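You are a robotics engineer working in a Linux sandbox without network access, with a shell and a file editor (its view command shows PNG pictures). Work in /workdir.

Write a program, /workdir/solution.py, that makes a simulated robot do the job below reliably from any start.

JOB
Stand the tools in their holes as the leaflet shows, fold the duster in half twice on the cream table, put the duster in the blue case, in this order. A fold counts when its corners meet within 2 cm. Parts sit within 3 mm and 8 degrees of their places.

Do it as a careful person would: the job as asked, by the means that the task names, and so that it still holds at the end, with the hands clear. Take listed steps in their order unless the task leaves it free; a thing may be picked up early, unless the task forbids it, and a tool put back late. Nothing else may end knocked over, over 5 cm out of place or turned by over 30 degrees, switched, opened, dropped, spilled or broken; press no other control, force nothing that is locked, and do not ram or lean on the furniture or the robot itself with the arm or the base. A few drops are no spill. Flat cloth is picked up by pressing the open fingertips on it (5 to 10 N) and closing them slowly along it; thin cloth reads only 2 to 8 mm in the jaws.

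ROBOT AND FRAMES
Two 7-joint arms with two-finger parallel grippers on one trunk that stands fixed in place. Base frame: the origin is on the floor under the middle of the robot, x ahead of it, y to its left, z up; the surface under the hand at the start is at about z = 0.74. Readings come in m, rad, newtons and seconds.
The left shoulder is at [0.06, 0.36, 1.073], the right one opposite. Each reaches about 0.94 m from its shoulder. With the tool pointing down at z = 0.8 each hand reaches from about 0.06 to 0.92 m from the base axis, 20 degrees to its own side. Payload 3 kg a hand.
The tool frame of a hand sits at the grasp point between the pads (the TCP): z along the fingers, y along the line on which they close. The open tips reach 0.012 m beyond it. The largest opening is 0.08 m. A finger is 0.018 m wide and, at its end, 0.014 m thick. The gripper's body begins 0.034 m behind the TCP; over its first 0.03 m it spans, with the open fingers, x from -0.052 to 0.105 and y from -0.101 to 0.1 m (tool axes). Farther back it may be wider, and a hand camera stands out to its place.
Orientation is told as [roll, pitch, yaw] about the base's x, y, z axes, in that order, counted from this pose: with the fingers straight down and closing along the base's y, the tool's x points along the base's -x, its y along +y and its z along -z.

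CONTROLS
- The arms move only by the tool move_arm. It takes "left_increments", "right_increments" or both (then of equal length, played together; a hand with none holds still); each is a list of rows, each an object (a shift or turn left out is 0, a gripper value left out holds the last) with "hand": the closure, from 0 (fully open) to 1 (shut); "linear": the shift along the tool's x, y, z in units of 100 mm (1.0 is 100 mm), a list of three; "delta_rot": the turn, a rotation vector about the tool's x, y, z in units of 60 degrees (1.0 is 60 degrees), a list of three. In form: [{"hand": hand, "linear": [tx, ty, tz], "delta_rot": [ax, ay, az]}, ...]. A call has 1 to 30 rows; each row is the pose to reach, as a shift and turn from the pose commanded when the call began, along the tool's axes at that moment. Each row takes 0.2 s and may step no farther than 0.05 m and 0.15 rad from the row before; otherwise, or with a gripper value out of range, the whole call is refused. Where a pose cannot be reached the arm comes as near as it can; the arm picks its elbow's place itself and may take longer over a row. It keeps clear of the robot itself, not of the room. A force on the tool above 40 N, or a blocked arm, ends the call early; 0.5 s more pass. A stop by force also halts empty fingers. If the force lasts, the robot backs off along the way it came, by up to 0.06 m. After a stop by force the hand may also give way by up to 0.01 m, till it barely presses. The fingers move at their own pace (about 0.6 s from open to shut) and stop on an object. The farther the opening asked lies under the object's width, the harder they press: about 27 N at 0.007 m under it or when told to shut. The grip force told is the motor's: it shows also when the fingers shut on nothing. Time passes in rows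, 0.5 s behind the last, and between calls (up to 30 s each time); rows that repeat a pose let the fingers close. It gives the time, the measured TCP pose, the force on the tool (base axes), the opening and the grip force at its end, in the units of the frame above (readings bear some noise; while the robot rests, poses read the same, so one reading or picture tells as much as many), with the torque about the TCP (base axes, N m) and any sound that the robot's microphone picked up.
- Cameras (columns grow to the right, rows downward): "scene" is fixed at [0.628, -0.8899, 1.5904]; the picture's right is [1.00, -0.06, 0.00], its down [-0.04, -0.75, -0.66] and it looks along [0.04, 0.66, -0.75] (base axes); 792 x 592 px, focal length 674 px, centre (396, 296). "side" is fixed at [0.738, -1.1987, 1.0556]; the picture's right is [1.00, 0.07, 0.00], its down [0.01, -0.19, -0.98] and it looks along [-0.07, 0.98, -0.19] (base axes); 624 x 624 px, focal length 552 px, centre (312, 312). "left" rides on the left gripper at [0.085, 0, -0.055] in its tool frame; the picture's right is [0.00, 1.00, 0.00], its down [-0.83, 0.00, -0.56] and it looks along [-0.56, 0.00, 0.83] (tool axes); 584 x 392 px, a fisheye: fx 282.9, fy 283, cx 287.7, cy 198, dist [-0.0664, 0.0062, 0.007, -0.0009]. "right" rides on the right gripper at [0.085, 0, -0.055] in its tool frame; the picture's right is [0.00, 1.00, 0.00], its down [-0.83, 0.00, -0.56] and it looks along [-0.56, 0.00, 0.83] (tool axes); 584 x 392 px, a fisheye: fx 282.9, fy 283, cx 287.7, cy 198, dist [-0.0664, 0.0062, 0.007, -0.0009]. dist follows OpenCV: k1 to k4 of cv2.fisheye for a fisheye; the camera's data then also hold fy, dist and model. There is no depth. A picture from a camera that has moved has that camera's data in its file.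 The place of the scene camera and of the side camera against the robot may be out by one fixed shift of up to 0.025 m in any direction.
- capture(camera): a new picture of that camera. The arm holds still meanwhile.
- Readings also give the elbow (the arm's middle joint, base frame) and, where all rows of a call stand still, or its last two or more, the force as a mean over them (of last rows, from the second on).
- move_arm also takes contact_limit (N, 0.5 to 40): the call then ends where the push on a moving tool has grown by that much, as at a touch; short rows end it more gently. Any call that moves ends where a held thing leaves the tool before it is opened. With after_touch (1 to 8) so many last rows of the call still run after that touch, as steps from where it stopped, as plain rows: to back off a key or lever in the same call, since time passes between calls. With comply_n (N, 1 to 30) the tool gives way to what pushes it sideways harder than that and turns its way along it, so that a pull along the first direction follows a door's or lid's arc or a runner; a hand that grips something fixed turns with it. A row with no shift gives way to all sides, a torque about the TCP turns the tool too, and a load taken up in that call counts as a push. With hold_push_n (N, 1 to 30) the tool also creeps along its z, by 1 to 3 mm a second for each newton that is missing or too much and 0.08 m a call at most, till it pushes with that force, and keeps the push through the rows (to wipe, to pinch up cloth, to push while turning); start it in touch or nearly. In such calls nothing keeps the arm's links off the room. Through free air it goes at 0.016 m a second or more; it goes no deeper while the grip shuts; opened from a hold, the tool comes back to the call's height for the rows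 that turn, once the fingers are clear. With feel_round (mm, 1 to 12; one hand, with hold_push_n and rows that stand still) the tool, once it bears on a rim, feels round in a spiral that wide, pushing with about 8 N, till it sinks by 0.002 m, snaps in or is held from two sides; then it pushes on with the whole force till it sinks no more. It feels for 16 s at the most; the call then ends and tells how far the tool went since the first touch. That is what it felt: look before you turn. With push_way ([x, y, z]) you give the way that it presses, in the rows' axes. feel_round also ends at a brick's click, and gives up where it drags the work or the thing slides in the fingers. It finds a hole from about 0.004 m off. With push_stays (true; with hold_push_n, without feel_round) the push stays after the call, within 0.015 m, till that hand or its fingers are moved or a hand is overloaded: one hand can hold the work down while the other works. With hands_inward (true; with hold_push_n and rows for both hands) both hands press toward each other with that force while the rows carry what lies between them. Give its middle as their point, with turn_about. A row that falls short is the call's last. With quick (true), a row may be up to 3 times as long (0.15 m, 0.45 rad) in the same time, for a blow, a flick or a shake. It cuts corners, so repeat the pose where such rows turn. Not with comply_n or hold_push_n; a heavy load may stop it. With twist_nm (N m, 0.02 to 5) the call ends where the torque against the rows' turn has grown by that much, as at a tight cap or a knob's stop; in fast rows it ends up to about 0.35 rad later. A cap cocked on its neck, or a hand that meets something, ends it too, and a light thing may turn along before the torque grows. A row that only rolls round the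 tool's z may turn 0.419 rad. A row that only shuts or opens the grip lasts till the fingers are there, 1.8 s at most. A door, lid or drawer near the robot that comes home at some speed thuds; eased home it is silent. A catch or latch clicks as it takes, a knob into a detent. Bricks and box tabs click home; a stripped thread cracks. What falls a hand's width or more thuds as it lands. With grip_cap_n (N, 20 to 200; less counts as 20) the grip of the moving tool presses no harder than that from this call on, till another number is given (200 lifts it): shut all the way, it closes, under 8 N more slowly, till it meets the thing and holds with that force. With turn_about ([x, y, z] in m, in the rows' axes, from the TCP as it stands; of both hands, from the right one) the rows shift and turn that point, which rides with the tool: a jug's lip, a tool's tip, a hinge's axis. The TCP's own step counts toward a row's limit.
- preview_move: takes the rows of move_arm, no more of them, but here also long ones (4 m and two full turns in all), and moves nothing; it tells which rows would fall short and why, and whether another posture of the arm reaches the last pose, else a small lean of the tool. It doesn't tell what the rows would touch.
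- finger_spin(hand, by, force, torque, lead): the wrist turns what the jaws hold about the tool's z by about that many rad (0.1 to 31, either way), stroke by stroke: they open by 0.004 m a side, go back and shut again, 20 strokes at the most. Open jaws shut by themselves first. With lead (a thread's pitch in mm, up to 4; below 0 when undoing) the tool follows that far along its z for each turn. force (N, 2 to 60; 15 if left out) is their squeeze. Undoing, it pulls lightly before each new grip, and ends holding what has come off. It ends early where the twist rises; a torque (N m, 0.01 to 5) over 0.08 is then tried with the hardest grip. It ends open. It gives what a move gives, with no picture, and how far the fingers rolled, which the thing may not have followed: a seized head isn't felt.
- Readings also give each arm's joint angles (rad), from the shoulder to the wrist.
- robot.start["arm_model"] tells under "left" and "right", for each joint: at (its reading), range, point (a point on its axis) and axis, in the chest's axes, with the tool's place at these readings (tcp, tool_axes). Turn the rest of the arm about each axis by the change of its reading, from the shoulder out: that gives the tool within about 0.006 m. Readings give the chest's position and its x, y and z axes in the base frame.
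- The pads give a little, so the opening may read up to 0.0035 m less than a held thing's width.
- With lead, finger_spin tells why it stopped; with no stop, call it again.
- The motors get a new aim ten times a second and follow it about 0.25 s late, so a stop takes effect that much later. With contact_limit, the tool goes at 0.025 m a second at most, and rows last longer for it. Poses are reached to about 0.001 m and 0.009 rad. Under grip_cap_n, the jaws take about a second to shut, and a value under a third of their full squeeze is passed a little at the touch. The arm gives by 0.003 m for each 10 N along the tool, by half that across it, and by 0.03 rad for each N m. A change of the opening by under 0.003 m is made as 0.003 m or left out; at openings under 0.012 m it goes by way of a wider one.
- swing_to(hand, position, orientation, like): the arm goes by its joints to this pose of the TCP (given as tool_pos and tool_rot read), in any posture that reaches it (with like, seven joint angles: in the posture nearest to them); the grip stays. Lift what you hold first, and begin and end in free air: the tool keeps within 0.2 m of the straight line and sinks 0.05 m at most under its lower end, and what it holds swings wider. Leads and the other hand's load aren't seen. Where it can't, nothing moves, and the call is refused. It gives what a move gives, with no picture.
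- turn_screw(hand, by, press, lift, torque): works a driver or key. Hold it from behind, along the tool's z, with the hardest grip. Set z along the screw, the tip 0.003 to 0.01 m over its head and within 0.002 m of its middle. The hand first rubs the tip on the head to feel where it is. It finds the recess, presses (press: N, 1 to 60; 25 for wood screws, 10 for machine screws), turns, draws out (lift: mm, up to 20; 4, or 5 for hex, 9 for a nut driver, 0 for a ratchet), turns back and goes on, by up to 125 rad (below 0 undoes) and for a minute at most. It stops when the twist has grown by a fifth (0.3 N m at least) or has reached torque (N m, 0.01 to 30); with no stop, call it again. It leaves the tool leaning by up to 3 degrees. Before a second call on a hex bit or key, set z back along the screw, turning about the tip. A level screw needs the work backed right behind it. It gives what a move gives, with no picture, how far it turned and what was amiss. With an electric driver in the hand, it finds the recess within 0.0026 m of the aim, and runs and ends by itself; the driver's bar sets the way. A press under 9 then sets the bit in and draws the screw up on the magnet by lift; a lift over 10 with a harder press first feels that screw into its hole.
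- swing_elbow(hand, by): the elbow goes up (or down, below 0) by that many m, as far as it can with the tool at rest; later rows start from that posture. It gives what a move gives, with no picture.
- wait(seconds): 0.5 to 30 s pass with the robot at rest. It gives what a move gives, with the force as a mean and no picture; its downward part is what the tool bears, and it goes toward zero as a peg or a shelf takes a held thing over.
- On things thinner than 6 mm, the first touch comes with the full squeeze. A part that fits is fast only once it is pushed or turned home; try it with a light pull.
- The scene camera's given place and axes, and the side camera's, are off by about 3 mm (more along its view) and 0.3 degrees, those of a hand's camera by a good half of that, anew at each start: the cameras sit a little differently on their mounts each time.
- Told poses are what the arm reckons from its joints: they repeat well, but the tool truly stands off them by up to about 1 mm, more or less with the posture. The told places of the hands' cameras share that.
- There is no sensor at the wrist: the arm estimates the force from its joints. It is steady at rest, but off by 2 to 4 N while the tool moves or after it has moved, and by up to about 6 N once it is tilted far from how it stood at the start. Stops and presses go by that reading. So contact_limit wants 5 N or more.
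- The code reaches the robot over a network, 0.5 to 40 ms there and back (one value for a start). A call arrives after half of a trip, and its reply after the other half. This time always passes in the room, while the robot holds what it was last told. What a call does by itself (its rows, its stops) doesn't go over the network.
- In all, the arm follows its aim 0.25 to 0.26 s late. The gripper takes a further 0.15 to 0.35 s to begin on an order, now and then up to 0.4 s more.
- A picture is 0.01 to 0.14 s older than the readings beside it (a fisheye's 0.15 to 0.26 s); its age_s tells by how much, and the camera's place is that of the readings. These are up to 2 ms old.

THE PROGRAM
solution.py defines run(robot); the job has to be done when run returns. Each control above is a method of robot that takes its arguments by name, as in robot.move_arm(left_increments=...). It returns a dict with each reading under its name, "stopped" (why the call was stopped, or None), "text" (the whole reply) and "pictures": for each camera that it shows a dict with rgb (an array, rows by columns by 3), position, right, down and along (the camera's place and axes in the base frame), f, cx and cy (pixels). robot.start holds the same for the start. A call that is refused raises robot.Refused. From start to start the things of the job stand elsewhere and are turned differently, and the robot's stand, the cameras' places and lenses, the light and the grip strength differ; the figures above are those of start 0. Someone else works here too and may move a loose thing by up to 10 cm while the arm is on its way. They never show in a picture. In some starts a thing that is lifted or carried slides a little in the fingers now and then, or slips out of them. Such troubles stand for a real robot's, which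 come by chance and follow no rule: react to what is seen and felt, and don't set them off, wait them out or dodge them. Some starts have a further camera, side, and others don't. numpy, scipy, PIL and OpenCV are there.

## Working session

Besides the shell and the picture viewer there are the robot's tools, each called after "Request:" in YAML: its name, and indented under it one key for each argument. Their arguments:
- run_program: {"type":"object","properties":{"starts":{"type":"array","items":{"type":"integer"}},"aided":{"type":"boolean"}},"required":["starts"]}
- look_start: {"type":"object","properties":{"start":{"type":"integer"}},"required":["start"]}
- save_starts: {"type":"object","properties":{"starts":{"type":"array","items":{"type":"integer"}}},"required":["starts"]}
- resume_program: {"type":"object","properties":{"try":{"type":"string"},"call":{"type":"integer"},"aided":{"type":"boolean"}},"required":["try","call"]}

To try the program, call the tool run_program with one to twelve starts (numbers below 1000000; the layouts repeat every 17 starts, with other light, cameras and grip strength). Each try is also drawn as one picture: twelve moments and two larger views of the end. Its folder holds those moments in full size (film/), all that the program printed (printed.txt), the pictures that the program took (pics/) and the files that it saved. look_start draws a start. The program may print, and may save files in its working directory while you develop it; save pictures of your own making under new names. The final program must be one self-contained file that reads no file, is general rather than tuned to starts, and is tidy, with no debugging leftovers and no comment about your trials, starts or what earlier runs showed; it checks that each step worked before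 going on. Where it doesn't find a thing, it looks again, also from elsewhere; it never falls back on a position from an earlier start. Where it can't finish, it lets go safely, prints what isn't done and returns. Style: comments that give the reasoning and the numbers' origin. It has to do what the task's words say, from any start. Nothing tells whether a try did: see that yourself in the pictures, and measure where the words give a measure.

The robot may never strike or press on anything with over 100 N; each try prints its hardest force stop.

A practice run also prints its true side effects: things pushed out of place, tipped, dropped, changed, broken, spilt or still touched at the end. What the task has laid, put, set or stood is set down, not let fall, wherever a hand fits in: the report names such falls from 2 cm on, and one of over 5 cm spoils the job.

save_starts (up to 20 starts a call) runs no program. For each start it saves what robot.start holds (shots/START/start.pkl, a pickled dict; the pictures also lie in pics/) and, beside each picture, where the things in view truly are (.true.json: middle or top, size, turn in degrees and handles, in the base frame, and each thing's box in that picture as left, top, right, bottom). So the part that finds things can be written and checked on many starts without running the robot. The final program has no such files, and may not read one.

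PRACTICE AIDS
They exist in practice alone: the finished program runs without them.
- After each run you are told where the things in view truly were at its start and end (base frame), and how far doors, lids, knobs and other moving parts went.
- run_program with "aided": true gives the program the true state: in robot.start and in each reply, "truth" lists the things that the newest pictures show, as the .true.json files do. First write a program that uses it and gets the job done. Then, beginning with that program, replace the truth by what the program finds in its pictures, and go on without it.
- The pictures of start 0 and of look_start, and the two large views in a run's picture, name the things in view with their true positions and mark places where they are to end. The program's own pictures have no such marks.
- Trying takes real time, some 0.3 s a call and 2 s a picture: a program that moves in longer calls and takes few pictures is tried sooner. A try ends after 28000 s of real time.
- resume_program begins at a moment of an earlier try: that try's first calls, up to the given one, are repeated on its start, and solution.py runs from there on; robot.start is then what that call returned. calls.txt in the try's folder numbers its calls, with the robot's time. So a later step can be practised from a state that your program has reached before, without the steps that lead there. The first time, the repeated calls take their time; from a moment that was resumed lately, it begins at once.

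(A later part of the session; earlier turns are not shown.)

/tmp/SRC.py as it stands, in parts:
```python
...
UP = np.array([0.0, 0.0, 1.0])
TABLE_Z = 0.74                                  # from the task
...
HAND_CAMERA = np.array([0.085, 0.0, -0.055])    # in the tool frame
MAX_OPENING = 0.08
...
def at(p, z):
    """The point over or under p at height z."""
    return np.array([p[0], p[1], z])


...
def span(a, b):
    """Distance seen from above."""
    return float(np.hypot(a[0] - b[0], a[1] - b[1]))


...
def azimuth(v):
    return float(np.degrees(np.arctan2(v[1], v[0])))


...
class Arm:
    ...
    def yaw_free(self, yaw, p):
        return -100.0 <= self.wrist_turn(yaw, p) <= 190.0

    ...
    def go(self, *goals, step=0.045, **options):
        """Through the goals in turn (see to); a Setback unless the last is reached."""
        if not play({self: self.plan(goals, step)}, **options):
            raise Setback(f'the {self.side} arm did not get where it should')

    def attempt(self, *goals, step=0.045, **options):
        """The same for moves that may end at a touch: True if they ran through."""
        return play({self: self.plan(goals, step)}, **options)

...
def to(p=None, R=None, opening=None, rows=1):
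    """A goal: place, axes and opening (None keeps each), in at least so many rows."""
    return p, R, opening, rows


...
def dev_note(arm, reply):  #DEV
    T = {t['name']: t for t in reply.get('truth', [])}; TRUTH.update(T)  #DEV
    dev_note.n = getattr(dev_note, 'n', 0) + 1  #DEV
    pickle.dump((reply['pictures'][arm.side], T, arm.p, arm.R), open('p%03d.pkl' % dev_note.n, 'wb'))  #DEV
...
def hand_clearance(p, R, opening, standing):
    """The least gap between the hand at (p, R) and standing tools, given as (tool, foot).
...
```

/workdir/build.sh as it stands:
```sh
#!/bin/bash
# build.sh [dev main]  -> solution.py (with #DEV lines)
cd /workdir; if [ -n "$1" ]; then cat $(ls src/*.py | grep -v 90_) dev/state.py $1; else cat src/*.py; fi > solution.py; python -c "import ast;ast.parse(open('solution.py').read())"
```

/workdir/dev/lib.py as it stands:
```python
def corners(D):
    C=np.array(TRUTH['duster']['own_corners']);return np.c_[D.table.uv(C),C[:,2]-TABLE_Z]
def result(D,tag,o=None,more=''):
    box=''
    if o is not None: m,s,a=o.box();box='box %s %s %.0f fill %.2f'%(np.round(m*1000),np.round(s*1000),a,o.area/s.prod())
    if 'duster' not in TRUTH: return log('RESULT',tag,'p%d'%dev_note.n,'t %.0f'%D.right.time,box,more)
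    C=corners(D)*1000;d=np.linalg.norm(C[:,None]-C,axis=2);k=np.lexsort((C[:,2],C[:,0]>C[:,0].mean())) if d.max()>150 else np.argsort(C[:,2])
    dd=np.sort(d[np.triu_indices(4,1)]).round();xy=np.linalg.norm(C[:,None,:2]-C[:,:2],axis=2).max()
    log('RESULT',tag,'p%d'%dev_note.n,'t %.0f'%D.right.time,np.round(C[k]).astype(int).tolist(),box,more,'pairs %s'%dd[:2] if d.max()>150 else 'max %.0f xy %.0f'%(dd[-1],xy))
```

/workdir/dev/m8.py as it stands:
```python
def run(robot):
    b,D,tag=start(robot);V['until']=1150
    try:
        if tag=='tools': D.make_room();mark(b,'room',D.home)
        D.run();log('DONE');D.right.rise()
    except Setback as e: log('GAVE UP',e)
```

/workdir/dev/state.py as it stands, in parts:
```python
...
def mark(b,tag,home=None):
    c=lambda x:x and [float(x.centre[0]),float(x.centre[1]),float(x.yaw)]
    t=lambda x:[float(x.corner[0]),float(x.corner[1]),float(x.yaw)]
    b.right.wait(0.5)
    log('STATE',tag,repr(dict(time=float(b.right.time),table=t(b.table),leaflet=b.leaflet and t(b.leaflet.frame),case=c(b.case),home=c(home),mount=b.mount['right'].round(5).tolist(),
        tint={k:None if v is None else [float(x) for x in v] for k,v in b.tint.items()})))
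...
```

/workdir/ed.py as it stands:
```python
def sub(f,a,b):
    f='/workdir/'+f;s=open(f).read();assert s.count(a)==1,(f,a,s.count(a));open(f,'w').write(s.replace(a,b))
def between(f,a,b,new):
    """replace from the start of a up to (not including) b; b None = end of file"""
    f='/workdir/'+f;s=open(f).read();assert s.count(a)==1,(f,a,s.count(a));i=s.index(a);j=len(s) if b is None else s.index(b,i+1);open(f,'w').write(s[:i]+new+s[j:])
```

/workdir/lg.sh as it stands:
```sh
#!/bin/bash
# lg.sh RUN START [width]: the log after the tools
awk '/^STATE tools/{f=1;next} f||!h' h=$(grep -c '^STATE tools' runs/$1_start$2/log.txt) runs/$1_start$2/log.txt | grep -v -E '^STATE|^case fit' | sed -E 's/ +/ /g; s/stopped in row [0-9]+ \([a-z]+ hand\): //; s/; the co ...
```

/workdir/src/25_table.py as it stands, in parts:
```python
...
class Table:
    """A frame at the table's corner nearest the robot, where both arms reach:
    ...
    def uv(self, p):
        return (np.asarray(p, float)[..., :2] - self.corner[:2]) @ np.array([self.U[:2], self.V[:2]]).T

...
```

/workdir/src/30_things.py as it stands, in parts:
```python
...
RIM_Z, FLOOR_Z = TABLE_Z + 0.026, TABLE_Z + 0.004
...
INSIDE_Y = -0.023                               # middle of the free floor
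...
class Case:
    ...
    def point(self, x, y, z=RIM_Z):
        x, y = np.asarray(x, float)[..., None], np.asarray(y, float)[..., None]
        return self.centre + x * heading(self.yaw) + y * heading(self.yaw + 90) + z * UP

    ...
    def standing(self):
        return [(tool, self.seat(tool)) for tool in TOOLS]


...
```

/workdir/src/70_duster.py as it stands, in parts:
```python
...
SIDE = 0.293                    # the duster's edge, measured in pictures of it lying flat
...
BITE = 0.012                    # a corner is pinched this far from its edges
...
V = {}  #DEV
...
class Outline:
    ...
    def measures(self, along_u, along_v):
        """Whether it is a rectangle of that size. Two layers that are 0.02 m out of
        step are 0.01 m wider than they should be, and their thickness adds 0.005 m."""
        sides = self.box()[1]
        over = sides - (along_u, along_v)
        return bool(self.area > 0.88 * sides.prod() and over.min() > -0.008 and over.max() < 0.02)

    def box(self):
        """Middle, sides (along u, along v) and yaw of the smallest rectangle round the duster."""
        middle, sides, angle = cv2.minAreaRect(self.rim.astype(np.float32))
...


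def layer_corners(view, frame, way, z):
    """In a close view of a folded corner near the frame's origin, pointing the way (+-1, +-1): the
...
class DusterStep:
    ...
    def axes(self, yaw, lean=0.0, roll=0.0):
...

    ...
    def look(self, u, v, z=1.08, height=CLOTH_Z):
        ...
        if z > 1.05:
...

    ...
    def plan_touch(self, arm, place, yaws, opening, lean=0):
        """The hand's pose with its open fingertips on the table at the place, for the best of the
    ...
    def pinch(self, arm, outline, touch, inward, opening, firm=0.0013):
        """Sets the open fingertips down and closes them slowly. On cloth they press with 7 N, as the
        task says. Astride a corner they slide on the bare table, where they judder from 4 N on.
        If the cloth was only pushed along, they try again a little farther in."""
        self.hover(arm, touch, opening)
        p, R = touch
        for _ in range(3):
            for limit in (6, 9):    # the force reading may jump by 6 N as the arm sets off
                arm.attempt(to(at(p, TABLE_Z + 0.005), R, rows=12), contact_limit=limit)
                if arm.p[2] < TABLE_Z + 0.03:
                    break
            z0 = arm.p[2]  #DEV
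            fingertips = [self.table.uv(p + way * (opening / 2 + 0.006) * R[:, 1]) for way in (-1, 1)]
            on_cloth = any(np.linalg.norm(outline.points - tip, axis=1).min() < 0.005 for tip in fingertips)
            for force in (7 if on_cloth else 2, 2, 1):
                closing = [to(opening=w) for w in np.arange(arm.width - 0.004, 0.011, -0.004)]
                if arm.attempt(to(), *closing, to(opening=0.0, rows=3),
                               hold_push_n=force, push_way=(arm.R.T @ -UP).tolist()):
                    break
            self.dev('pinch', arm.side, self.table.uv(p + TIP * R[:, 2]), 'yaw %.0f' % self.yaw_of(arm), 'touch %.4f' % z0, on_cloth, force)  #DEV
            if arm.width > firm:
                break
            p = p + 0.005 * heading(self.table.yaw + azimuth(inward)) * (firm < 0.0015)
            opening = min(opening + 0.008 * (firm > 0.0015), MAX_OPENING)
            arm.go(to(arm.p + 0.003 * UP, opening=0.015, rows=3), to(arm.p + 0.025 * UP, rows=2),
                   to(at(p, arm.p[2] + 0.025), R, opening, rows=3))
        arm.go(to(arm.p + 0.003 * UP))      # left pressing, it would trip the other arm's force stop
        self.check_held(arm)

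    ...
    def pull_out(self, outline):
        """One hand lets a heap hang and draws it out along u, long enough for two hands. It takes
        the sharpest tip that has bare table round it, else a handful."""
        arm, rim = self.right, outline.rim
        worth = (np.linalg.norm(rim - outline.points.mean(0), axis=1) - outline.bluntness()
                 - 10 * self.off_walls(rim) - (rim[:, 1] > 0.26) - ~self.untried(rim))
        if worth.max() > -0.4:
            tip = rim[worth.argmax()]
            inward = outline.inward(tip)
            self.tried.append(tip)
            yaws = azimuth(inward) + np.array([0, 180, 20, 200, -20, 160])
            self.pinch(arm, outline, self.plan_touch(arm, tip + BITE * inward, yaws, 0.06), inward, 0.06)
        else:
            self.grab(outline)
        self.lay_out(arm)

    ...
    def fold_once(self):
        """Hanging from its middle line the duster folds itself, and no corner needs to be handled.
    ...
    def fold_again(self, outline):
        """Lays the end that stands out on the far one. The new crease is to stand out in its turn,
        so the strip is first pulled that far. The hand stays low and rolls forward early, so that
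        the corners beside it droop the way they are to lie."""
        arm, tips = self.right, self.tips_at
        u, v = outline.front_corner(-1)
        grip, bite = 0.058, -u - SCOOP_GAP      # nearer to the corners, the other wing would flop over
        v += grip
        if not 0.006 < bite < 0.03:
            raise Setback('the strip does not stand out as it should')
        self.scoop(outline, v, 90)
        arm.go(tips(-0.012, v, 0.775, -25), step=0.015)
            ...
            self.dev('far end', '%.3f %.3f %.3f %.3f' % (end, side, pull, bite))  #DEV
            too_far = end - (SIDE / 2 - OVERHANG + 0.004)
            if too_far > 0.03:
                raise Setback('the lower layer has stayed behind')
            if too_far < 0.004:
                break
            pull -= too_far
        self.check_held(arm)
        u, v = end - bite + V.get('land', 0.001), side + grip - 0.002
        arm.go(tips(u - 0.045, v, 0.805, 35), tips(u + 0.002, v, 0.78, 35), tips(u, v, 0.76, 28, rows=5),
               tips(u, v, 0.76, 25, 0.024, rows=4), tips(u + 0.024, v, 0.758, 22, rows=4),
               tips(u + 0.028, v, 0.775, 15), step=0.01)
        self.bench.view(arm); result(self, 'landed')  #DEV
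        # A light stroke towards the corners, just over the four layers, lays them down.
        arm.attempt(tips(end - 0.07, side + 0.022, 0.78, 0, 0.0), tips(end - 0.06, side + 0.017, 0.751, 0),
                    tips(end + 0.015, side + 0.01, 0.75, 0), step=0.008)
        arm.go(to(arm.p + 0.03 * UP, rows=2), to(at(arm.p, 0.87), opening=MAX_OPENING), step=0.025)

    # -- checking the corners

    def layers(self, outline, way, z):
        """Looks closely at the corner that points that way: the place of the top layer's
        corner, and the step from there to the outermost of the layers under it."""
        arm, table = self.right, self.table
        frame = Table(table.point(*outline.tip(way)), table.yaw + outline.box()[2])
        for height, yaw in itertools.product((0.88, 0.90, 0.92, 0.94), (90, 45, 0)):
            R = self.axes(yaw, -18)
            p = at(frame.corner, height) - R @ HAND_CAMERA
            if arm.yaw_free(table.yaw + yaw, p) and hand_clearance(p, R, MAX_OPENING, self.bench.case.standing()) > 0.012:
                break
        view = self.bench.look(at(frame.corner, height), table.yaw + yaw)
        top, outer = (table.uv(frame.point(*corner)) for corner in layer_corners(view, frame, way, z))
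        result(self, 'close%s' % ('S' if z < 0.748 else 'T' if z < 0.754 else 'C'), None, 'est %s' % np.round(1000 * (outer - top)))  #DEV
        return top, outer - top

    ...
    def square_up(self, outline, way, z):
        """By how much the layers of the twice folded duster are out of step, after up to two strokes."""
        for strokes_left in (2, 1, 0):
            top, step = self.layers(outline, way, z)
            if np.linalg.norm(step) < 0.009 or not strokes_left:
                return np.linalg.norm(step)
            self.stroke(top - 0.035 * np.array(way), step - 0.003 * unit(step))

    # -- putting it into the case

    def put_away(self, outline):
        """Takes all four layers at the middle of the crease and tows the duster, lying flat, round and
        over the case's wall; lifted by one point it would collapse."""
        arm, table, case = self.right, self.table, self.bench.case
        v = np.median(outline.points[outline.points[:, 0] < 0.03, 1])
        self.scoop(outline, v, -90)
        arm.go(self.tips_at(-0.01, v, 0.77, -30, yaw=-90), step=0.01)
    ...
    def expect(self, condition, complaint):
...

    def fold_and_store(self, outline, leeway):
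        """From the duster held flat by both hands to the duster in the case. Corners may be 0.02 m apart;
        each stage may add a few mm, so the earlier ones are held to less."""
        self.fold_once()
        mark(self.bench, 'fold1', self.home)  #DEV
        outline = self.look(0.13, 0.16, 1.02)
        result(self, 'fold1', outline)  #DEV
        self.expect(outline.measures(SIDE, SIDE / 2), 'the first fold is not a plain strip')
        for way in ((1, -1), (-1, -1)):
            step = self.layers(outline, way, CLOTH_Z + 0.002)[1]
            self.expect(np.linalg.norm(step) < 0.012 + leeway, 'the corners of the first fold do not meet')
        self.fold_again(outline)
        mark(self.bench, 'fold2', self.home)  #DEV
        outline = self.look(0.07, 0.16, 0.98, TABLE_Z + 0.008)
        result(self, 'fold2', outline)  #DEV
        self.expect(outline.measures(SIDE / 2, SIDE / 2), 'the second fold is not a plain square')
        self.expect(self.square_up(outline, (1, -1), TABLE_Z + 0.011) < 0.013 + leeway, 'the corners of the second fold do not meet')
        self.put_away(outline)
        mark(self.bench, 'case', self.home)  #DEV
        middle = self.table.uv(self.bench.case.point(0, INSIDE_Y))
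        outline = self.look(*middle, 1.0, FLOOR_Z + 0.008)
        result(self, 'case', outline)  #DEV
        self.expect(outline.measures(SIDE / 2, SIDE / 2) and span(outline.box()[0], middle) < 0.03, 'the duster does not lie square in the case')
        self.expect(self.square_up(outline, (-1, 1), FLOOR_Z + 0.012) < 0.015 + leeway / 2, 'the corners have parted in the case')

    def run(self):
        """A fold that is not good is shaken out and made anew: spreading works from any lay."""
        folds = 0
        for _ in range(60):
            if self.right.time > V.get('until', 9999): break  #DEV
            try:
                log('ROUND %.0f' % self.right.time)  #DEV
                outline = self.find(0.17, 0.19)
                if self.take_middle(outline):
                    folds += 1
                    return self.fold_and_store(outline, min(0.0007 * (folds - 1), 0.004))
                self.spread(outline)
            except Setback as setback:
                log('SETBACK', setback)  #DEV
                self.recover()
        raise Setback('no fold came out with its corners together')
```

```bash
cd /workdir; for s in 126 127 128 130 132 133; do echo == $s; ./lg.sh 072 $s 300 | grep -B3 SETBACK | grep -v RESULT | sed -E 's/\[\[.*\]\]//' | cut -c1-260; done
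```

```text
== 126
[505 p40] pinch right [0.2443 0.0358] yaw 177 touch 0.7550 True 7  w 0.0023 0.0015 elb 1.30 1.32
[507] ! left p [ 0.3898 -0.0604 0.8281] off [-0.014 0.0107 -0.2319] ang 3.8 q [ 0.794 0.361 0.089 2.382 -0.19 0.232 0.236] F [ 1.7 -0.9 0.1] the held thing left the tool
Q (0.165, 0.09, 1.06, 0) [ 0.8 0.4 0.1 2.4 -0.2 0.2 0.2] [ 0.3 0.3 -0. 2.4 0.2 0.5 -2.2] w 0.0017 0.0000
SETBACK the right hand does not hold the duster
--
[548 p41] pinch left [0.0363 0.1334] yaw 12 touch 0.7552 True 7  w 0.0017 0.0800 elb 1.30 1.37
[566 p41] pinch right [0.2628 0.1748] yaw -168 touch 0.7562 True 7  w 0.0013 0.0029 elb 1.30 1.28
Q (0.165, 0.09, 1.06, 0) [ 0.5 -0.1 0.4 2.2 0. 0.8 0.1] [ 0.1 -0.1 0.2 2.2 0. 1. -2.1] w 0.0000 0.0025
SETBACK the left hand does not hold the duster
--
[754 p44] pinch right [0.2227 0.1684] yaw 157 touch 0.7568 True 7  w 0.0021 0.0034 elb 1.28 1.28
[756] ! left p [ 0.4637 -0.0419 0.9207] off [ 0.0439 0.0451 -0.1393] ang 1.2 q [ 0.927 0.199 -0.129 2.389 0.126 0.201 -0.122] F [ 1.1 -0.1 -0.3] the held thing left the tool
Q (0.165, 0.09, 1.06, 0) [ 0.9 0.2 -0.1 2.4 0.1 0.2 -0.1] [ 0.3 0.3 0. 2.1 0.2 0.8 -2.2] w 0.0008 0.0027
SETBACK the left hand does not hold the duster
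--
SETBACK the corners of the first fold do not meet
== 127
[511 p40] pinch left [0.0216 0.1524] yaw 6 touch 0.7541 True 7  w 0.0024 0.0798 elb 1.29 1.39
[524 p40] pinch right [0.2846 0.1823] yaw -174 touch 0.7543 True 7  w 0.0024 0.0024 elb 1.29 1.32
[524] ! right p [ 0.5243 -0.2732 0.7541] off [ 0. 0.0001 -0.0031] ang 0.2 q [ 0.22 0.475 -0.026 2.442 0.056 0.223 -2.327] F [-1.7 1.1 4.8] the force on the tool passed its limit at 40 N (the readings are from after the stop)
SETBACK the right arm did not get where it should
--
[639 p48] look area 0.23  w 0.0801 0.0801 elb 1.32 1.39
SETBACK the second fold is not a plain square
--
SETBACK the strip does not stand out as it should
== 128
[435 p41] look area 0.30  w 0.0800 0.0800 elb 1.37 1.37
edge [0.048 0.144] [0.224 0.236] False 0.199 
[453 p41] pinch left [0.0594 0.1566] yaw 28 touch 0.7563 True 7  w 0.0016 0.0800 elb 1.29 1.38
SETBACK the left hand does not hold the duster
--
[559 p43] pinch right [0.2853 0.2488] yaw -137 touch 0.7624 True 7  w 0.0020 0.0035 elb 1.24 1.26
[561] ! left p [ 0.4382 -0.1396 0.8103] off [ 0.0607 -0.0221 -0.2497] ang 30.1 q [ 0.799 0.588 0.113 2.021 -0.48 0.393 1.061] F [ 1. -1.9 -0.6] the held thing left the tool
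Q (0.165, 0.09, 1.06, 0) [ 0.8 0.6 0.1 2. -0.5 0.4 1.1] [ 0.6 0.5 -0.3 2.1 0.3 0.4 -2.8] w 0.0004 0.0027
SETBACK the left hand does not hold the duster
--
[565] ! left p [ 0.4384 -0.14 0.8104] off [ 0. 0. -0.1396] ang 0.0 q [ 0.799 0.59 0.115 2.019 -0.478 0.393 1.061] F [ 0.8 -0.8 1.3] left hand out of reach, approached as far as the arm can: row 1 (row 1: the arm would meet the other arm; short by 0.023 m and 0
[566] ! left p [ 0.4384 -0.14 0.8104] off [ 0. 0. -0.1396] ang 0.0 q [ 0.799 0.59 0.115 2.019 -0.478 0.393 1.061] F [ 1. -0.8 1.3] left hand out of reach, approached as far as the arm can: row 1 (row 1: the arm would meet the other arm; short by 0.023 m and 0.
[567] ! left p [ 0.4384 -0.14 0.8104] off [ 0. 0. -0.1396] ang 0.0 q [ 0.799 0.59 0.115 2.019 -0.478 0.393 1.061] F [ 1.1 -0.7 1.1] left hand out of reach, approached as far as the arm can: row 1 (row 1: the arm would meet the other arm; short by 0.023 m and 0
SETBACK2 the left arm did not get where it should
== 130
[375 p38] pinch left [0.096 0.1258] yaw 3 touch 0.7548 True 7  w 0.0036 0.0800 elb 1.29 1.38
[388 p38] pinch right [0.3114 0.1498] yaw -177 touch 0.7536 True 7  w 0.0032 0.0000 elb 1.29 1.27
[388] ! right p [ 0.5928 -0.1755 0.7538] off [-0.0034 -0.0038 -0.0247] ang 0.6 q [ 0.005 0.66 0.291 2.075 -0.164 0.503 -2.021] F [-0.6 -0.6 0.2] the force on the tool passed its limit at 40 N (the readings are from after the stop)
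SETBACK the right arm did not get where it should
== 132
[469 p38] pinch left [0.0577 0.1625] yaw 4 touch 0.7545 True 7  w 0.0023 0.0800 elb 1.28 1.39
[481 p38] pinch right [0.3042 0.1789] yaw -176 touch 0.7548 True 7  w 0.0023 0.0023 elb 1.28 1.31
[482] ! right p [ 0.5358 -0.288 0.755 ] off [-0.0001 0. -0.0028] ang 0.0 q [ 0.016 0.489 0.101 2.409 -0.19 0.251 -2.14 ] F [-0.5 0.1 -1.5] the force on the tool passed its limit at 40 N (the readings are from after the stop)
SETBACK the right arm did not get where it should
--
Q (0.1285, 0.22, 0.768, 0) [ 1.2 0.5 -0.1 2.4 0.4 0.1 -0.1] [ 0.9 0.5 -0.5 2.4 0.7 0.4 -2.6] w 0.0027 0.0023
[550 p40] look area 0.49  w 0.0796 0.0800 elb 1.34 1.39
SETBACK the first fold is not a plain strip
== 133
ROUND 422
[425 p58] look area 0.12  w 0.0800 0.0199 elb 1.38 1.33
[429 p59] look area 0.11  w 0.0800 0.0199 elb 1.38 1.23
SETBACK the right hand cannot get at the duster
ROUND 438
[442 p60] look area 0.21  w 0.0800 0.0797 elb 1.40 1.33
[445 p61] look area 0.12  w 0.0800 0.0797 elb 1.40 1.22
SETBACK the right hand cannot get at the duster
ROUND 451
[455 p62] look area 0.21  w 0.0800 0.0797 elb 1.40 1.32
[458 p63] look area 0.12  w 0.0800 0.0797 elb 1.40 1.22
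SETBACK the right hand cannot get at the duster
```

```bash
cd /workdir; cat ed.py; cp src/70_duster.py dev/old70g.py
cat > /tmp/a.py <<'E'
from ed import *
f='src/70_duster.py'
between(f,"    def layers(self, outline, way, z):","    # -- putting it into the case",'''    def corner_view(self, frame, way, z, slant):
        """layer_corners as (u, v), seen from as low as the hand has room; the camera
        stands straight over the corner, or inwards along u by slant times its height."""
        arm, table = self.right, self.table
        for height, yaw in itertools.product((0.88, 0.90, 0.92, 0.94), (90, 90 - 45 * way[0]) if slant else (90, 45, 0)):
            R, camera = self.axes(yaw, -18), frame.point(-way[0] * slant * (height - z), 0, height)
            p = camera - R @ HAND_CAMERA
            if arm.yaw_free(table.yaw + yaw, p) and hand_clearance(p, R, MAX_OPENING, self.bench.case.standing()) > 0.012:
                break
        view = self.bench.look(camera, table.yaw + yaw)
        return [table.uv(frame.point(*corner)) for corner in layer_corners(view, frame, way, z)]

    def corner_gaps(self, outline, way, ground, layers, hidden=None):
        """How far apart the corners are that point that way, seen from above and in space. A corner that
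        is tucked under cannot be seen, but it props the top one up, and that shows in a slanting view.
        hidden is where the lower corners were seen before they were covered."""
        z, slant = ground + 0.0025 * layers, 0.7
        frame = Table(self.table.point(*outline.tip(way)), self.table.yaw + outline.box()[2])
        top, outer = self.corner_view(frame, way, z, 0)
        corners = [top, outer] + ([] if hidden is None else [hidden])
        apart = max(span(a, b) for a, b in itertools.combinations(corners, 2))
        n = dev_note.n  #DEV
        if ground < TABLE_Z + 0.001 and way[0] < 0:
            result(self, 'closeS', None, 'est %s' % np.round(1000 * (outer - top)))  #DEV
            return apart, apart     # over the table's end both layers droop
        height = z - ground + way[0] * (self.corner_view(frame, way, z, slant)[1] - top)[0] / slant
        result(self, 'close%s' % ('S' if z < 0.748 else 'T' if z < 0.754 else 'C'), None, 'est %s %s apart %.0f h %.0f' % (np.round(1000 * (outer - top)), hidden is not None and np.round(1000 * (hidden - top)), 1000 * apart, 1000 * height))  #DEV
        return apart, np.hypot(apart, height)

''')
sub(f,'''        u, v = end - bite + V.get('land', 0.001), side + grip - 0.002
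''','''        u, v = end - bite - 0.004, side + grip      # the upper half creeps forward by 4 mm as it is laid down
''')
sub(f,'''        arm.go(to(arm.p + 0.03 * UP, rows=2), to(at(arm.p, 0.87), opening=MAX_OPENING), step=0.025)
''','''        arm.go(to(arm.p + 0.03 * UP, rows=2), to(at(arm.p, 0.87), opening=MAX_OPENING), step=0.025)
        return np.array([end, side])
''')
sub(f,'''        the corners beside it droop the way they are to lie."""''','''        the corners beside it droop the way they are to lie. Returns where the lower corners lay."""''')
between(f,"    def fold_and_store(self, outline, leeway):","    def run(self):",'''    def expect_corners(self, gaps, limits, leeway, where):
        self.expect(np.all(np.array(gaps) < np.minimum(np.array(limits) + leeway, 0.019)), f'the corners do not meet {where}')

    def fold_and_store(self, leeway):
        """From the duster held flat by both hands to the duster in the case. Corners may be 0.02 m apart;
        each stage may add a few mm, so the earlier ones are held to less."""
        self.fold_once()
        mark(self.bench, 'fold1', self.home)  #DEV
        outline = self.look(0.13, 0.16, 1.02)
        result(self, 'fold1', outline)  #DEV
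        self.expect(outline.measures(SIDE, SIDE / 2), 'the first fold is not a plain strip')
        for way in ((1, -1), (-1, -1)):
            self.expect_corners(self.corner_gaps(outline, way, TABLE_Z, 2), (0.010, 0.014), leeway, 'after the first fold')
        lower = self.fold_again(outline)
        mark(self.bench, 'fold2', self.home)  #DEV
        outline = self.look(0.07, 0.16, 0.98, TABLE_Z + 0.008)
        result(self, 'fold2', outline)  #DEV
        self.expect(outline.measures(SIDE / 2, SIDE / 2), 'the second fold is not a plain square')
        self.expect_corners(self.corner_gaps(outline, (1, -1), TABLE_Z, 4, lower), (0.012, 0.018), leeway, 'after the second fold')
        self.put_away(outline)
        mark(self.bench, 'case', self.home)  #DEV
        middle = self.table.uv(self.bench.case.point(0, INSIDE_Y))
        outline = self.look(*middle, 1.0, FLOOR_Z + 0.008)
        result(self, 'case', outline)  #DEV
        self.expect(outline.measures(SIDE / 2, SIDE / 2) and span(outline.box()[0], middle) < 0.03, 'the duster does not lie square in the case')
        self.expect_corners(self.corner_gaps(outline, (-1, 1), FLOOR_Z, 4), (0.013, 0.018), leeway, 'in the case')

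''')
sub(f,"self.fold_and_store(outline, min(0.0007 * (folds - 1), 0.004))","self.fold_and_store(min(0.0005 * (folds - 1), 0.004))")
sub(f,'''            arm.go(to(arm.p + 0.003 * UP, opening=0.015, rows=3), to(arm.p + 0.025 * UP, rows=2),
                   to(at(p, arm.p[2] + 0.025), R, opening, rows=3))
        arm.go(to(arm.p + 0.003 * UP))      # left pressing, it would trip the other arm's force stop
''','''            arm.attempt(to(arm.p + 0.003 * UP, opening=0.015, rows=3))
            arm.go(to(arm.p + 0.022 * UP, rows=2), to(at(p, arm.p[2] + 0.022), R, opening, rows=3))
        # Left pressing, it would trip the other arm's force stop.
        arm.attempt(to(arm.p + 0.003 * UP)) or arm.attempt(to(arm.p + 0.003 * UP))
''')
sub(f,'''        if worth.max() > -0.4:
            tip = rim[worth.argmax()]
            inward = outline.inward(tip)
            self.tried.append(tip)
            yaws = azimuth(inward) + np.array([0, 180, 20, 200, -20, 160])
            self.pinch(arm, outline, self.plan_touch(arm, tip + BITE * inward, yaws, 0.06), inward, 0.06)
''','''        tip = rim[worth.argmax()]
        inward = outline.inward(tip)
        touch = self.plan_touch(arm, tip + BITE * inward, azimuth(inward) + np.array([0, 180, 20, 200, -20, 160]), 0.06)
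        if touch and worth.max() > -0.4:
            self.tried.append(tip)
            self.pinch(arm, outline, touch, inward, 0.06)
''')
E
python - < /tmp/a.py; ./build.sh "dev/lib.py dev/m8.py"; cat src/25_table.py src/30_things.py
```

```text
def sub(f,a,b):
    f='/workdir/'+f;s=open(f).read();assert s.count(a)==1,(f,a,s.count(a));open(f,'w').write(s.replace(a,b))
def between(f,a,b,new):
    """replace from the start of a up to (not including) b; b None = end of file"""
    f='/workdir/'+f;s=open(f).read();assert s.count(a)==1,(f,a,s.count(a));i=s.index(a);j=len(s) if b is None else s.index(b,i+1);open(f,'w').write(s[:i]+new+s[j:])


# ----------------------------------------------------------------------------
# The table
# ----------------------------------------------------------------------------

class Table:
    """A frame at the table's corner nearest the robot, where both arms reach:
    u runs along the front edge (on the right arm's side), v along the near end."""

    def __init__(self, corner, yaw):
        self.corner, self.yaw = level(corner), yaw
        self.U, self.V = heading(yaw), heading(yaw + 90)

    def point(self, u, v, z=TABLE_Z):
        u, v = np.asarray(u, float)[..., None], np.asarray(v, float)[..., None]
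        return self.corner + u * self.U + v * self.V + z * UP

    def uv(self, p):
        return (np.asarray(p, float)[..., :2] - self.corner[:2]) @ np.array([self.U[:2], self.V[:2]]).T

    def grid(self, u_range, v_range, step, z=TABLE_Z):
        return self.point(*np.meshgrid(np.arange(*u_range, step), np.arange(*v_range, step), indexing='ij'), z)


def largest_patch(mask):
    labels, count = ndimage.label(mask)
    return labels == 1 + np.argmax(np.bincount(labels.ravel())[1:]) if count else np.zeros_like(mask, bool)


def find_table(view):
    """The two edges that meet nearest the robot, roughly; None if they do not show."""
    places = Table([0, 0], 0).grid((0, 1.2), (-0.9, 0.6), 0.005)
    # The floor has much the same hue, but at most 0.7 of the brightness.
    top = (view.read(view.colour('table'), places) > 0.8) & (view.read(view.features[2], places) > -0.3)
    top = ndimage.binary_opening(top)
    if top.sum() < 3000:
        return None
    bins, best = np.arange(-1.5, 1.5, 0.004), (0.0, None)
    for yaw in np.arange(-89.0, 0.0):
        # With the true yaw, the count of the top's points jumps at each of the edges.
        counts = [np.histogram(c, bins)[0].astype(float) for c in Table([0, 0], yaw).uv(places[top]).T]
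        rises = [ndimage.gaussian_filter1d(c, 1.5, order=1) * (np.cumsum(c) < 0.08 * c.sum()) for c in counts]
        score = rises[0].max() * rises[1].max()
        if score > best[0]:
            best = score, Table(Table([0, 0], yaw).point(*(bins[r.argmax()] + 0.002 for r in rises)), yaw)
    return best[1]


def fit_table(views, table):
    """The same edges to a millimetre, where the top's colour ends; None if they do not show."""
    across, along = np.arange(-0.02, 0.02, 0.0005), np.arange(0.03, 0.5, 0.005)
    edges = [], []
    for view in views:
        shade = view.features[2] + 3 * np.minimum(view.features[0], 0)  # the floor is darker and greener
        for k, edge in enumerate(edges):
            places = table.point(*np.meshgrid(across, along)[::1 - 2 * k])
            rise = ndimage.gaussian_filter1d(view.read(shade, places), 2, axis=1, order=1)
            peak = rise.argmax(1)
            inner = places[np.arange(len(peak)), np.minimum(peak + 10, len(across) - 1)]
            good = (view.read(view.colour('table'), inner) > 0.5) & (view.read(view.clear, places).min(1) > 0.9)
            edge.extend(places[np.arange(len(peak)), peak][good & (rise.max(1) > 0.015)])
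    if min(len(edge) for edge in edges) < 12:
        return None

    def misfit(x):
        return np.concatenate([Table(x, x[2]).uv(edge)[:, k] for k, edge in enumerate(edges)]) * 1000

    x = optimize.least_squares(misfit, [*table.corner[:2], table.yaw], loss='cauchy', x_scale=[0.001, 0.001, 0.3]).x
    return Table(x, x[2]) if np.median(abs(misfit(x))) < 2 else None


class Leaflet:
    """A board 0.42 m wide that slants back by 27 degrees to a height of 0.265 m.
    x runs along its foot from the end near the robot, y back from that foot."""
    SLANT = np.radians(27)

    def __init__(self, corner, yaw):
        self.frame = Table(corner, yaw)

    def distance(self, points):
        x, y = np.moveaxis(self.frame.uv(points), -1, 0)
        z = points[..., 2] - TABLE_Z
        return np.max([-x, x - 0.42, z * np.sin(self.SLANT) - y * np.cos(self.SLANT), z - 0.265], axis=0)


def find_leaflet(views, table):
    """By its white margin along the foot and up the near end; None if it does not show."""
    along, up = np.arange(0.02, 0.3, 0.03), np.arange(0.02, 0.2, 0.02)
    corners = table.grid((0.1, 0.5), (0.25, 0.55), 0.004, 0.0).reshape(-1, 1, 3)
    best = (0.6, None)
    for yaw in table.yaw + np.arange(-16, 17, 2):
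        frame, score = Table([0, 0], yaw), 0
        for inward in (0.005, -0.005):
            x, height = np.r_[along, inward + 0 * up], np.r_[inward + 0 * along, up]
            points = corners + frame.point(x, height * np.tan(Leaflet.SLANT)) + height[:, None] * UP
            pixels = [view.pixel(points) for view in views]
            paper = sum(view.sample(view.colour('paper'), px) for view, px in zip(views, pixels))
            seen = sum(view.sample(view.clear, px) for view, px in zip(views, pixels))
            score = score + np.sign(inward) * (paper / np.maximum(seen, 1)).mean(1)
        if score.max() > best[0]:
            best = score.max(), Leaflet(corners[score.argmax(), 0], yaw)
    log('leaflet', best[0], best[1] and (table.uv(best[1].frame.corner), best[1].frame.yaw))  #DEV
    return best[1]


# ----------------------------------------------------------------------------
# The case and the tools
# ----------------------------------------------------------------------------

# The case, measured in pictures: x runs along its foam strip from the widest
# hole to the narrowest, y from the plain end wall towards the strip.
CASE_HALF = (0.096, 0.120)
RIM_Z, FLOOR_Z = TABLE_Z + 0.026, TABLE_Z + 0.004
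STRIP_FROM = 0.069
INSIDE_Y = -0.023                               # middle of the free floor
HOLE_Y, HOLE_FLOOR_Z = 0.093, TABLE_Z + 0.006
HOLE_X = np.array([-0.0757, -0.0386, -0.0054, 0.0247, 0.0518, 0.0778])
HOLE_RADIUS = np.array([0.0124, 0.0104, 0.0082, 0.0068, 0.0054, 0.0038])


class Case:
    def __init__(self, x, y, yaw):
        self.centre, self.yaw = np.array([x, y, 0.0]), yaw

    def point(self, x, y, z=RIM_Z):
        x, y = np.asarray(x, float)[..., None], np.asarray(y, float)[..., None]
        return self.centre + x * heading(self.yaw) + y * heading(self.yaw + 90) + z * UP

    def holes(self):
        return self.point(HOLE_X, HOLE_Y)

    def seat(self, tool):
        """The foot of the tool when it stands in its hole."""
        return self.point(HOLE_X[tool.hole], HOLE_Y, HOLE_FLOOR_Z)

    def standing(self):
        return [(tool, self.seat(tool)) for tool in TOOLS]


def find_case(view, places, yaws):
    """The case among the places (a grid, rows by columns by 3) and yaws, and its score
    from 0 to 1: blue rim and floor, a dark strip, and nothing of these round it."""
    x, y = (m.ravel() for m in np.meshgrid(np.arange(-0.108, 0.109, 0.008), np.arange(-0.132, 0.133, 0.008)))
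    outside = (abs(x) > CASE_HALF[0]) | (abs(y) > CASE_HALF[1])
    strip = ~outside & (y > STRIP_FROM)
    floor = ~outside & ~strip
    blue, foam, duster = (view.read(view.colour(c), at(places[0, 0], RIM_Z) + places - places[0, 0])
                          for c in ('blue', 'foam', 'yellow'))
    steps = np.array([places[1, 0] - places[0, 0], places[0, 1] - places[0, 0]])[:, :2]
    half = int(0.175 / np.linalg.norm(steps[0])) + 1
    best = (-9.0, None)
    for yaw in yaws:
        cells = np.round(Case(0, 0, yaw).point(x, y)[:, :2] @ np.linalg.inv(steps)).astype(int) + half
        score = 0
        for image, part, weight in ((blue + 0.7 * duster, floor, 0.5), (foam, strip, 0.5), (blue + foam, outside, -0.5)):
            kernel = np.zeros((2 * half + 1,) * 2, np.float32)
            np.add.at(kernel, tuple(cells[part].T), weight / part.sum())
            score = score + cv2.filter2D(image, -1, kernel, borderType=cv2.BORDER_CONSTANT)
        k = np.unravel_index(score.argmax(), score.shape)
        if score[k] > best[0]:
            best = float(score[k]), Case(*places[k][:2], yaw)
    return best[::-1]


def fit_case(view, case):
    """The case's place to a millimetre, by its outer edge in a view from over its middle."""
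    along = np.linspace(-0.85, 0.85, 30)
    sides = [(along * CASE_HALF[0], s * CASE_HALF[1] + 0 * along, 0, s) for s in (-1, 1)]
    sides += [(s * CASE_HALF[0] + 0 * along, along * CASE_HALF[1], s, 0) for s in (-1, 1)]
    part = np.maximum(view.colour('blue'), view.colour('foam'))
    blueness = cv2.GaussianBlur(np.clip(view.features[1] - view.features[0], 0, 0.5), (0, 0), 0.7)

    def contrast(x, image, width):
        c = Case(*x)
        return np.array([np.mean(view.read(image, c.point(px - width * nx, py - width * ny))
                                 - view.read(image, c.point(px + width * nx, py + width * ny)))
                         for px, py, nx, ny in sides])

    x = np.array([*case.centre[:2], case.yaw])
    for image, widths in ((part, (0.003, 0.008, 0.016)), (blueness, (0.001, 0.002))):
        start = x + np.vstack([np.zeros(3), np.diag([widths[1], widths[1], 300 * widths[1]])])
        x = optimize.minimize(lambda x: -sum(contrast(x, image, w).sum() for w in widths), x, method='Nelder-Mead',
                              options={'initial_simplex': start, 'xatol': 0.0002, 'fatol': 0.001}).x
    return Case(*x), float(np.sort(contrast(x, part, 0.004))[1:].mean())


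def ring(count):
    a = np.arange(count) * 2 * np.pi / count
    return np.stack([np.cos(a), np.sin(a), 0 * a], -1)


def square_grid(half, step):
    steps = np.arange(-round(half / step), round(half / step) + 1) * step
    return np.stack(np.meshgrid(steps, steps, [0.0]), -1).reshape(-1, 3)


def find_holes(view, case, which, reach=0.008):
    """Middles of the empty holes that show within reach of their places on case.
    They are searched for as a row, so that none is taken for its neighbour."""
    shade = cv2.GaussianBlur(np.log(view.rgb.mean(-1) + 6), (0, 0), 0.6)
    outward, shifts = ring(32), square_grid(reach, 0.0007)

    def darkness(middles, radius):
        rim = middles[..., None, :]
        step = (view.read(shade, rim + outward * (radius + 0.001))
                - view.read(shade, rim + outward * (radius - 0.001)))
        return np.clip(step, -0.25, 0.25).mean(-1)      # a hole is 0.3 to 1 darker in ln

    middle, best = case.holes()[which].mean(0), (-1.0, None)
    for twist in (0, -1.5, 1.5, -3, 3):
        holes = middle + (case.holes() - middle) @ turn(UP, twist).T
        score = sum(darkness(holes[k] + shifts, HOLE_RADIUS[k]) for k in which)
        if score.max() > best[0]:
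            best = score.max(), holes + shifts[score.argmax()]
    found = {}
    for k in which:
        near = best[1][k] + square_grid(0.0015, 0.0003)
        score = darkness(near, HOLE_RADIUS[k])
        if score.max() < 0.17:
            continue
        # The steepest rise along each spoke lies on the rim; a circle is fitted to these.
        spoke = HOLE_RADIUS[k] + np.arange(-0.002, 0.002, 0.0001)
        guess = near[score > score.max() - 0.01].mean(0)
        profile = view.read(shade, guess + outward[:, None] * spoke[:, None])
        rim = spoke[ndimage.gaussian_filter1d(profile, 3, axis=1, order=1).argmax(1)]
        fit = optimize.least_squares(lambda c: (outward[:, :2] @ c[:2] + c[2] - rim) * 1000,
                                     [0, 0, HOLE_RADIUS[k]], loss='cauchy', f_scale=0.2).x
        found[k] = guess + level(fit)
    return found


def calibrate(sightings, case):
    """The hand camera's mounting error and the case's place, from the holes as
    seen with the hand turned different ways: sightings are (view, holes found)."""
    seen = [(view, list(holes), view.pixel(list(holes.values()))) for view, holes in sightings]

    def misfit(x):
        holes, out = Case(*x[6:]).holes(), [x[:3] / 0.002, x[3:6] / 0.003]  # spreads from the task
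        for view, which, pixels in seen:
            view.correct(x[:6])
            out.append((view.pixel(holes[which]) - pixels).ravel() / 0.4)
        return np.concatenate(out)

    x = optimize.least_squares(misfit, [0] * 6 + [*case.centre[:2], case.yaw],
                               x_scale=[0.001] * 8 + [0.3], loss='soft_l1').x
    log('mount', np.round(x[:3] * 1000, 1), np.round(np.degrees(x[3:6]), 2), 'rms %.2f' % np.std(misfit(x)[6:] * .4), [len(s[1]) for s in seen])  #DEV
    return x[:6], Case(*x[6:])


class Tool:
    """A turned part. bands: (colour, height, radius, height, radius) in mm from the foot.
    grips: heights of the TCP over the foot (mm) at which the pads lie on straight sides."""

    def __init__(self, name, hole, grips, bands):
        self.name, self.hole, self.grips = name, hole, np.array(grips) / 1000
        self.height = bands[-1][3] / 1000
        self.z = np.arange(0.00025, self.height, 0.0005)
        band = np.searchsorted([b[3] / 1000 for b in bands], self.z)
        self.r = np.array([np.interp(z * 1000, bands[k][1::2], bands[k][2::2]) / 1000
                           for z, k in zip(self.z, band)])
        self.colour = np.array([bands[k][0] for k in band])
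        self.opening = 2 * self.r.max() + 0.012     # 6 mm of play a side while the fingers pass it

    def width_at(self, rise):
        """What the pads meet: they reach from 12 mm below the TCP to 5 mm above it."""
        return 2 * self.r[(self.z > rise - TIP) & (self.z < rise + 0.005)].max(initial=0.0)


# In the leaflet's order, which fills the holes from the widest to the narrowest.
# The shapes are measured in close pictures.
TOOLS = [
    Tool('oiler', 0, (45, 48), [('yellow', 0, 11.5, 44, 11.5), ('yellow', 44, 11.5, 49.5, 5.5),
                                ('red', 49.5, 5.5, 57, 5.5), ('red', 57, 5.5, 76, 1)]),
    Tool('drill chuck', 1, (27, 31, 35, 40, 45), [('dark', 0, 9.4, 23, 9.4), ('steel', 23, 9.6, 41.5, 9.6),
                                                  ('dark', 41.5, 9.3, 52, 3)]),
    Tool('brass arbor', 2, (27, 31, 35, 40, 45), [('brass', 0, 7.5, 41, 7.5), ('brass', 41, 3.5, 54, 3.5)]),
    Tool('chip brush', 3, (51, 56, 61), [('wood', 0, 6, 52, 6), ('steel', 52, 6.2, 64, 6.2),
                                         ('dark', 64, 5.7, 82, 7.2)]),
    Tool('marking crayon', 4, (40, 45, 50, 56), [('green', 0, 4.7, 60, 4.7), ('green', 60, 4.7, 70, 1.5)]),
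    Tool('tommy bar', 5, (35, 39, 58), [('steel', 0, 3.2, 49, 3.2), ('red', 49, 5.5, 55, 7),
                                        ('red', 55, 7, 61, 7), ('red', 61, 7, 64, 4.5)]),
]
BLOCK_Z, BLOCK_FLOOR_Z = TABLE_Z + 0.018, TABLE_Z + 0.006   # the wooden block: top, floor of its holes


def cross_section(view, points, axes):
    """At points on a tool's axis: the unit vectors towards the camera and sideways, both
    square to the axis, and the tangent of the angle between the axis and the line of sight."""
    sight = view.position - points
    along = (sight * axes).sum(-1, keepdims=True)
    toward = sight - along * axes
    distance = np.linalg.norm(toward, axis=-1, keepdims=True) + 1e-9
    return toward / distance, np.cross(toward / distance, axes), (distance / (abs(along) + 1e-9))[..., 0]


def likeness(views, tool, feet, axes=UP, every=0.004, margin=0.004, lowest=0.024):
    """For each of the feet (n by 3), from 0 to 1, how well the views show the tool there:
    its bands' colours down its middle, and others beside it. The lowest part is left
    out, since it may stand in a hole."""
    picks = np.searchsorted(tool.z, np.arange(tool.height - 0.002, lowest, -every))[::-1]
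    z, r, colours = tool.z[picks], tool.r[picks], tool.colour[picks]
    # A band shows only in a view so slanting that nothing above it overhangs it.
    overhang = np.array([np.max((tool.r[k:] - tool.r[k]) / (tool.z[k:] - tool.z[k] + 1e-4)) for k in picks])
    # Steel mirrors what is round it and wood looks like the block, so they count for little.
    weight = np.where(np.isin(colours, ('steel', 'wood')), 0.15, 1.0)
    total, seen = np.zeros(len(feet)), np.zeros(len(feet))
    for view in views:
        toward, aside, slant = cross_section(view, feet + tool.height / 2 * axes, axes)
        for k in range(len(picks)):
            middle, fits = feet + z[k] * axes, view.colour(colours[k])
            front = view.pixel(middle + 0.8 * r[k] * toward)
            beside = [view.read(fits, middle + s * (tool.r.max() + margin) * aside) for s in (-1, 1)]
            w = weight[k] * view.sample(view.clear, front) * (slant > overhang[k])
            total += w * view.sample(fits, front) * (1 - 0.5 * sum(beside) * weight[k])
            seen += w
    # A place that hardly shows in the views is not to score well on a few pixels.
    return total / np.maximum(seen, 0.6 * len(views) * weight.sum())


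def outline_fit(views, tool, feet, axes=UP, lowest=0.014):
    """For each of the feet, how sharply the colour changes across the tool's two sides."""
    picks = np.arange(np.searchsorted(tool.z, lowest), len(tool.z), 3)
    middles = feet[:, None] + tool.z[picks, None] * np.reshape(axes, (-1, 1, 3))
    total = np.zeros(len(feet))
    for view in views:
        aside = cross_section(view, feet + tool.height / 2 * axes, axes)[1][:, None]
        for side in (-aside, aside):
            inner, outer = (view.pixel(middles + (tool.r[picks, None] + d) * side) for d in (-0.0008, 0.0008))
            change = np.linalg.norm(view.sample(view.ln, inner) - view.sample(view.ln, outer), axis=-1)
            total += (np.minimum(change, 0.8) * view.sample(view.clear, outer)).mean(1)
    return total / (2 * len(views))


def shows_seated(view, tool, seat):
    """From 0 to 1, how well the part just over the strip, where every tool is light
    against the dark foam, shows the tool's colour."""
    picks = np.flatnonzero((tool.z > 0.027) & (tool.z < 0.039))
    middles = seat + square_grid(0.003, 0.001)[:, None] + tool.z[picks, None] * UP
    front = middles + 0.8 * tool.r[picks, None] * cross_section(view, middles, UP)[0]
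    return float(view.read(view.colour(tool.colour[picks[0]]), front).mean(1).max())


def pin_down(views, tool, near):
    """The foot of the tool that stands near that place, from close views of two sides."""
    def best(feet):
        return feet[(outline_fit(views, tool, feet) + 0.5 * likeness(views, tool, feet, UP, 0.002, 0.002)).argmax()]

    foot = best(at(near, TABLE_Z + 0.003) + square_grid(0.015, 0.001))
    around = at(foot, BLOCK_Z) + (tool.r[0] + 0.005) * ring(24)
    in_block = sum(view.read(view.colour('block') - view.colour('table'), around).sum() for view in views) > 0
    return best(at(foot, BLOCK_FLOOR_Z if in_block else TABLE_Z) + square_grid(0.003, 0.00025))


def find_tools(views, tools, places, ruled_out):
    """{tool: foot} for those of the tools that stand on one of the places (n by 3), but not
    at a (tool, place) of ruled_out. The surest is placed first and keeps the others off."""
    feet = places * [1, 1, 0] + (TABLE_Z + 0.003) * UP
    scores = {tool: likeness(views, tool, feet) for tool in tools}
    for tool, place in ruled_out:
        if tool in scores:
            scores[tool][np.linalg.norm((feet - place)[:, :2], axis=1) < 0.012] *= 0.7
    found = {}
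    while scores:
        tool = max(scores, key=lambda t: scores[t].max())
        score = scores.pop(tool)
        log('  coarse', tool.name, feet[score.argmax()], '%.2f' % score.max(), 'next %.2f' % score[np.linalg.norm(feet - feet[score.argmax()], axis=1) > .02].max())  #DEV
        if score.max() < 0.4:
            break
        found[tool] = feet[score.argmax()]
        for other in scores.values():
            other[np.linalg.norm(feet - found[tool], axis=1) < 0.018] = 0
    return found
```

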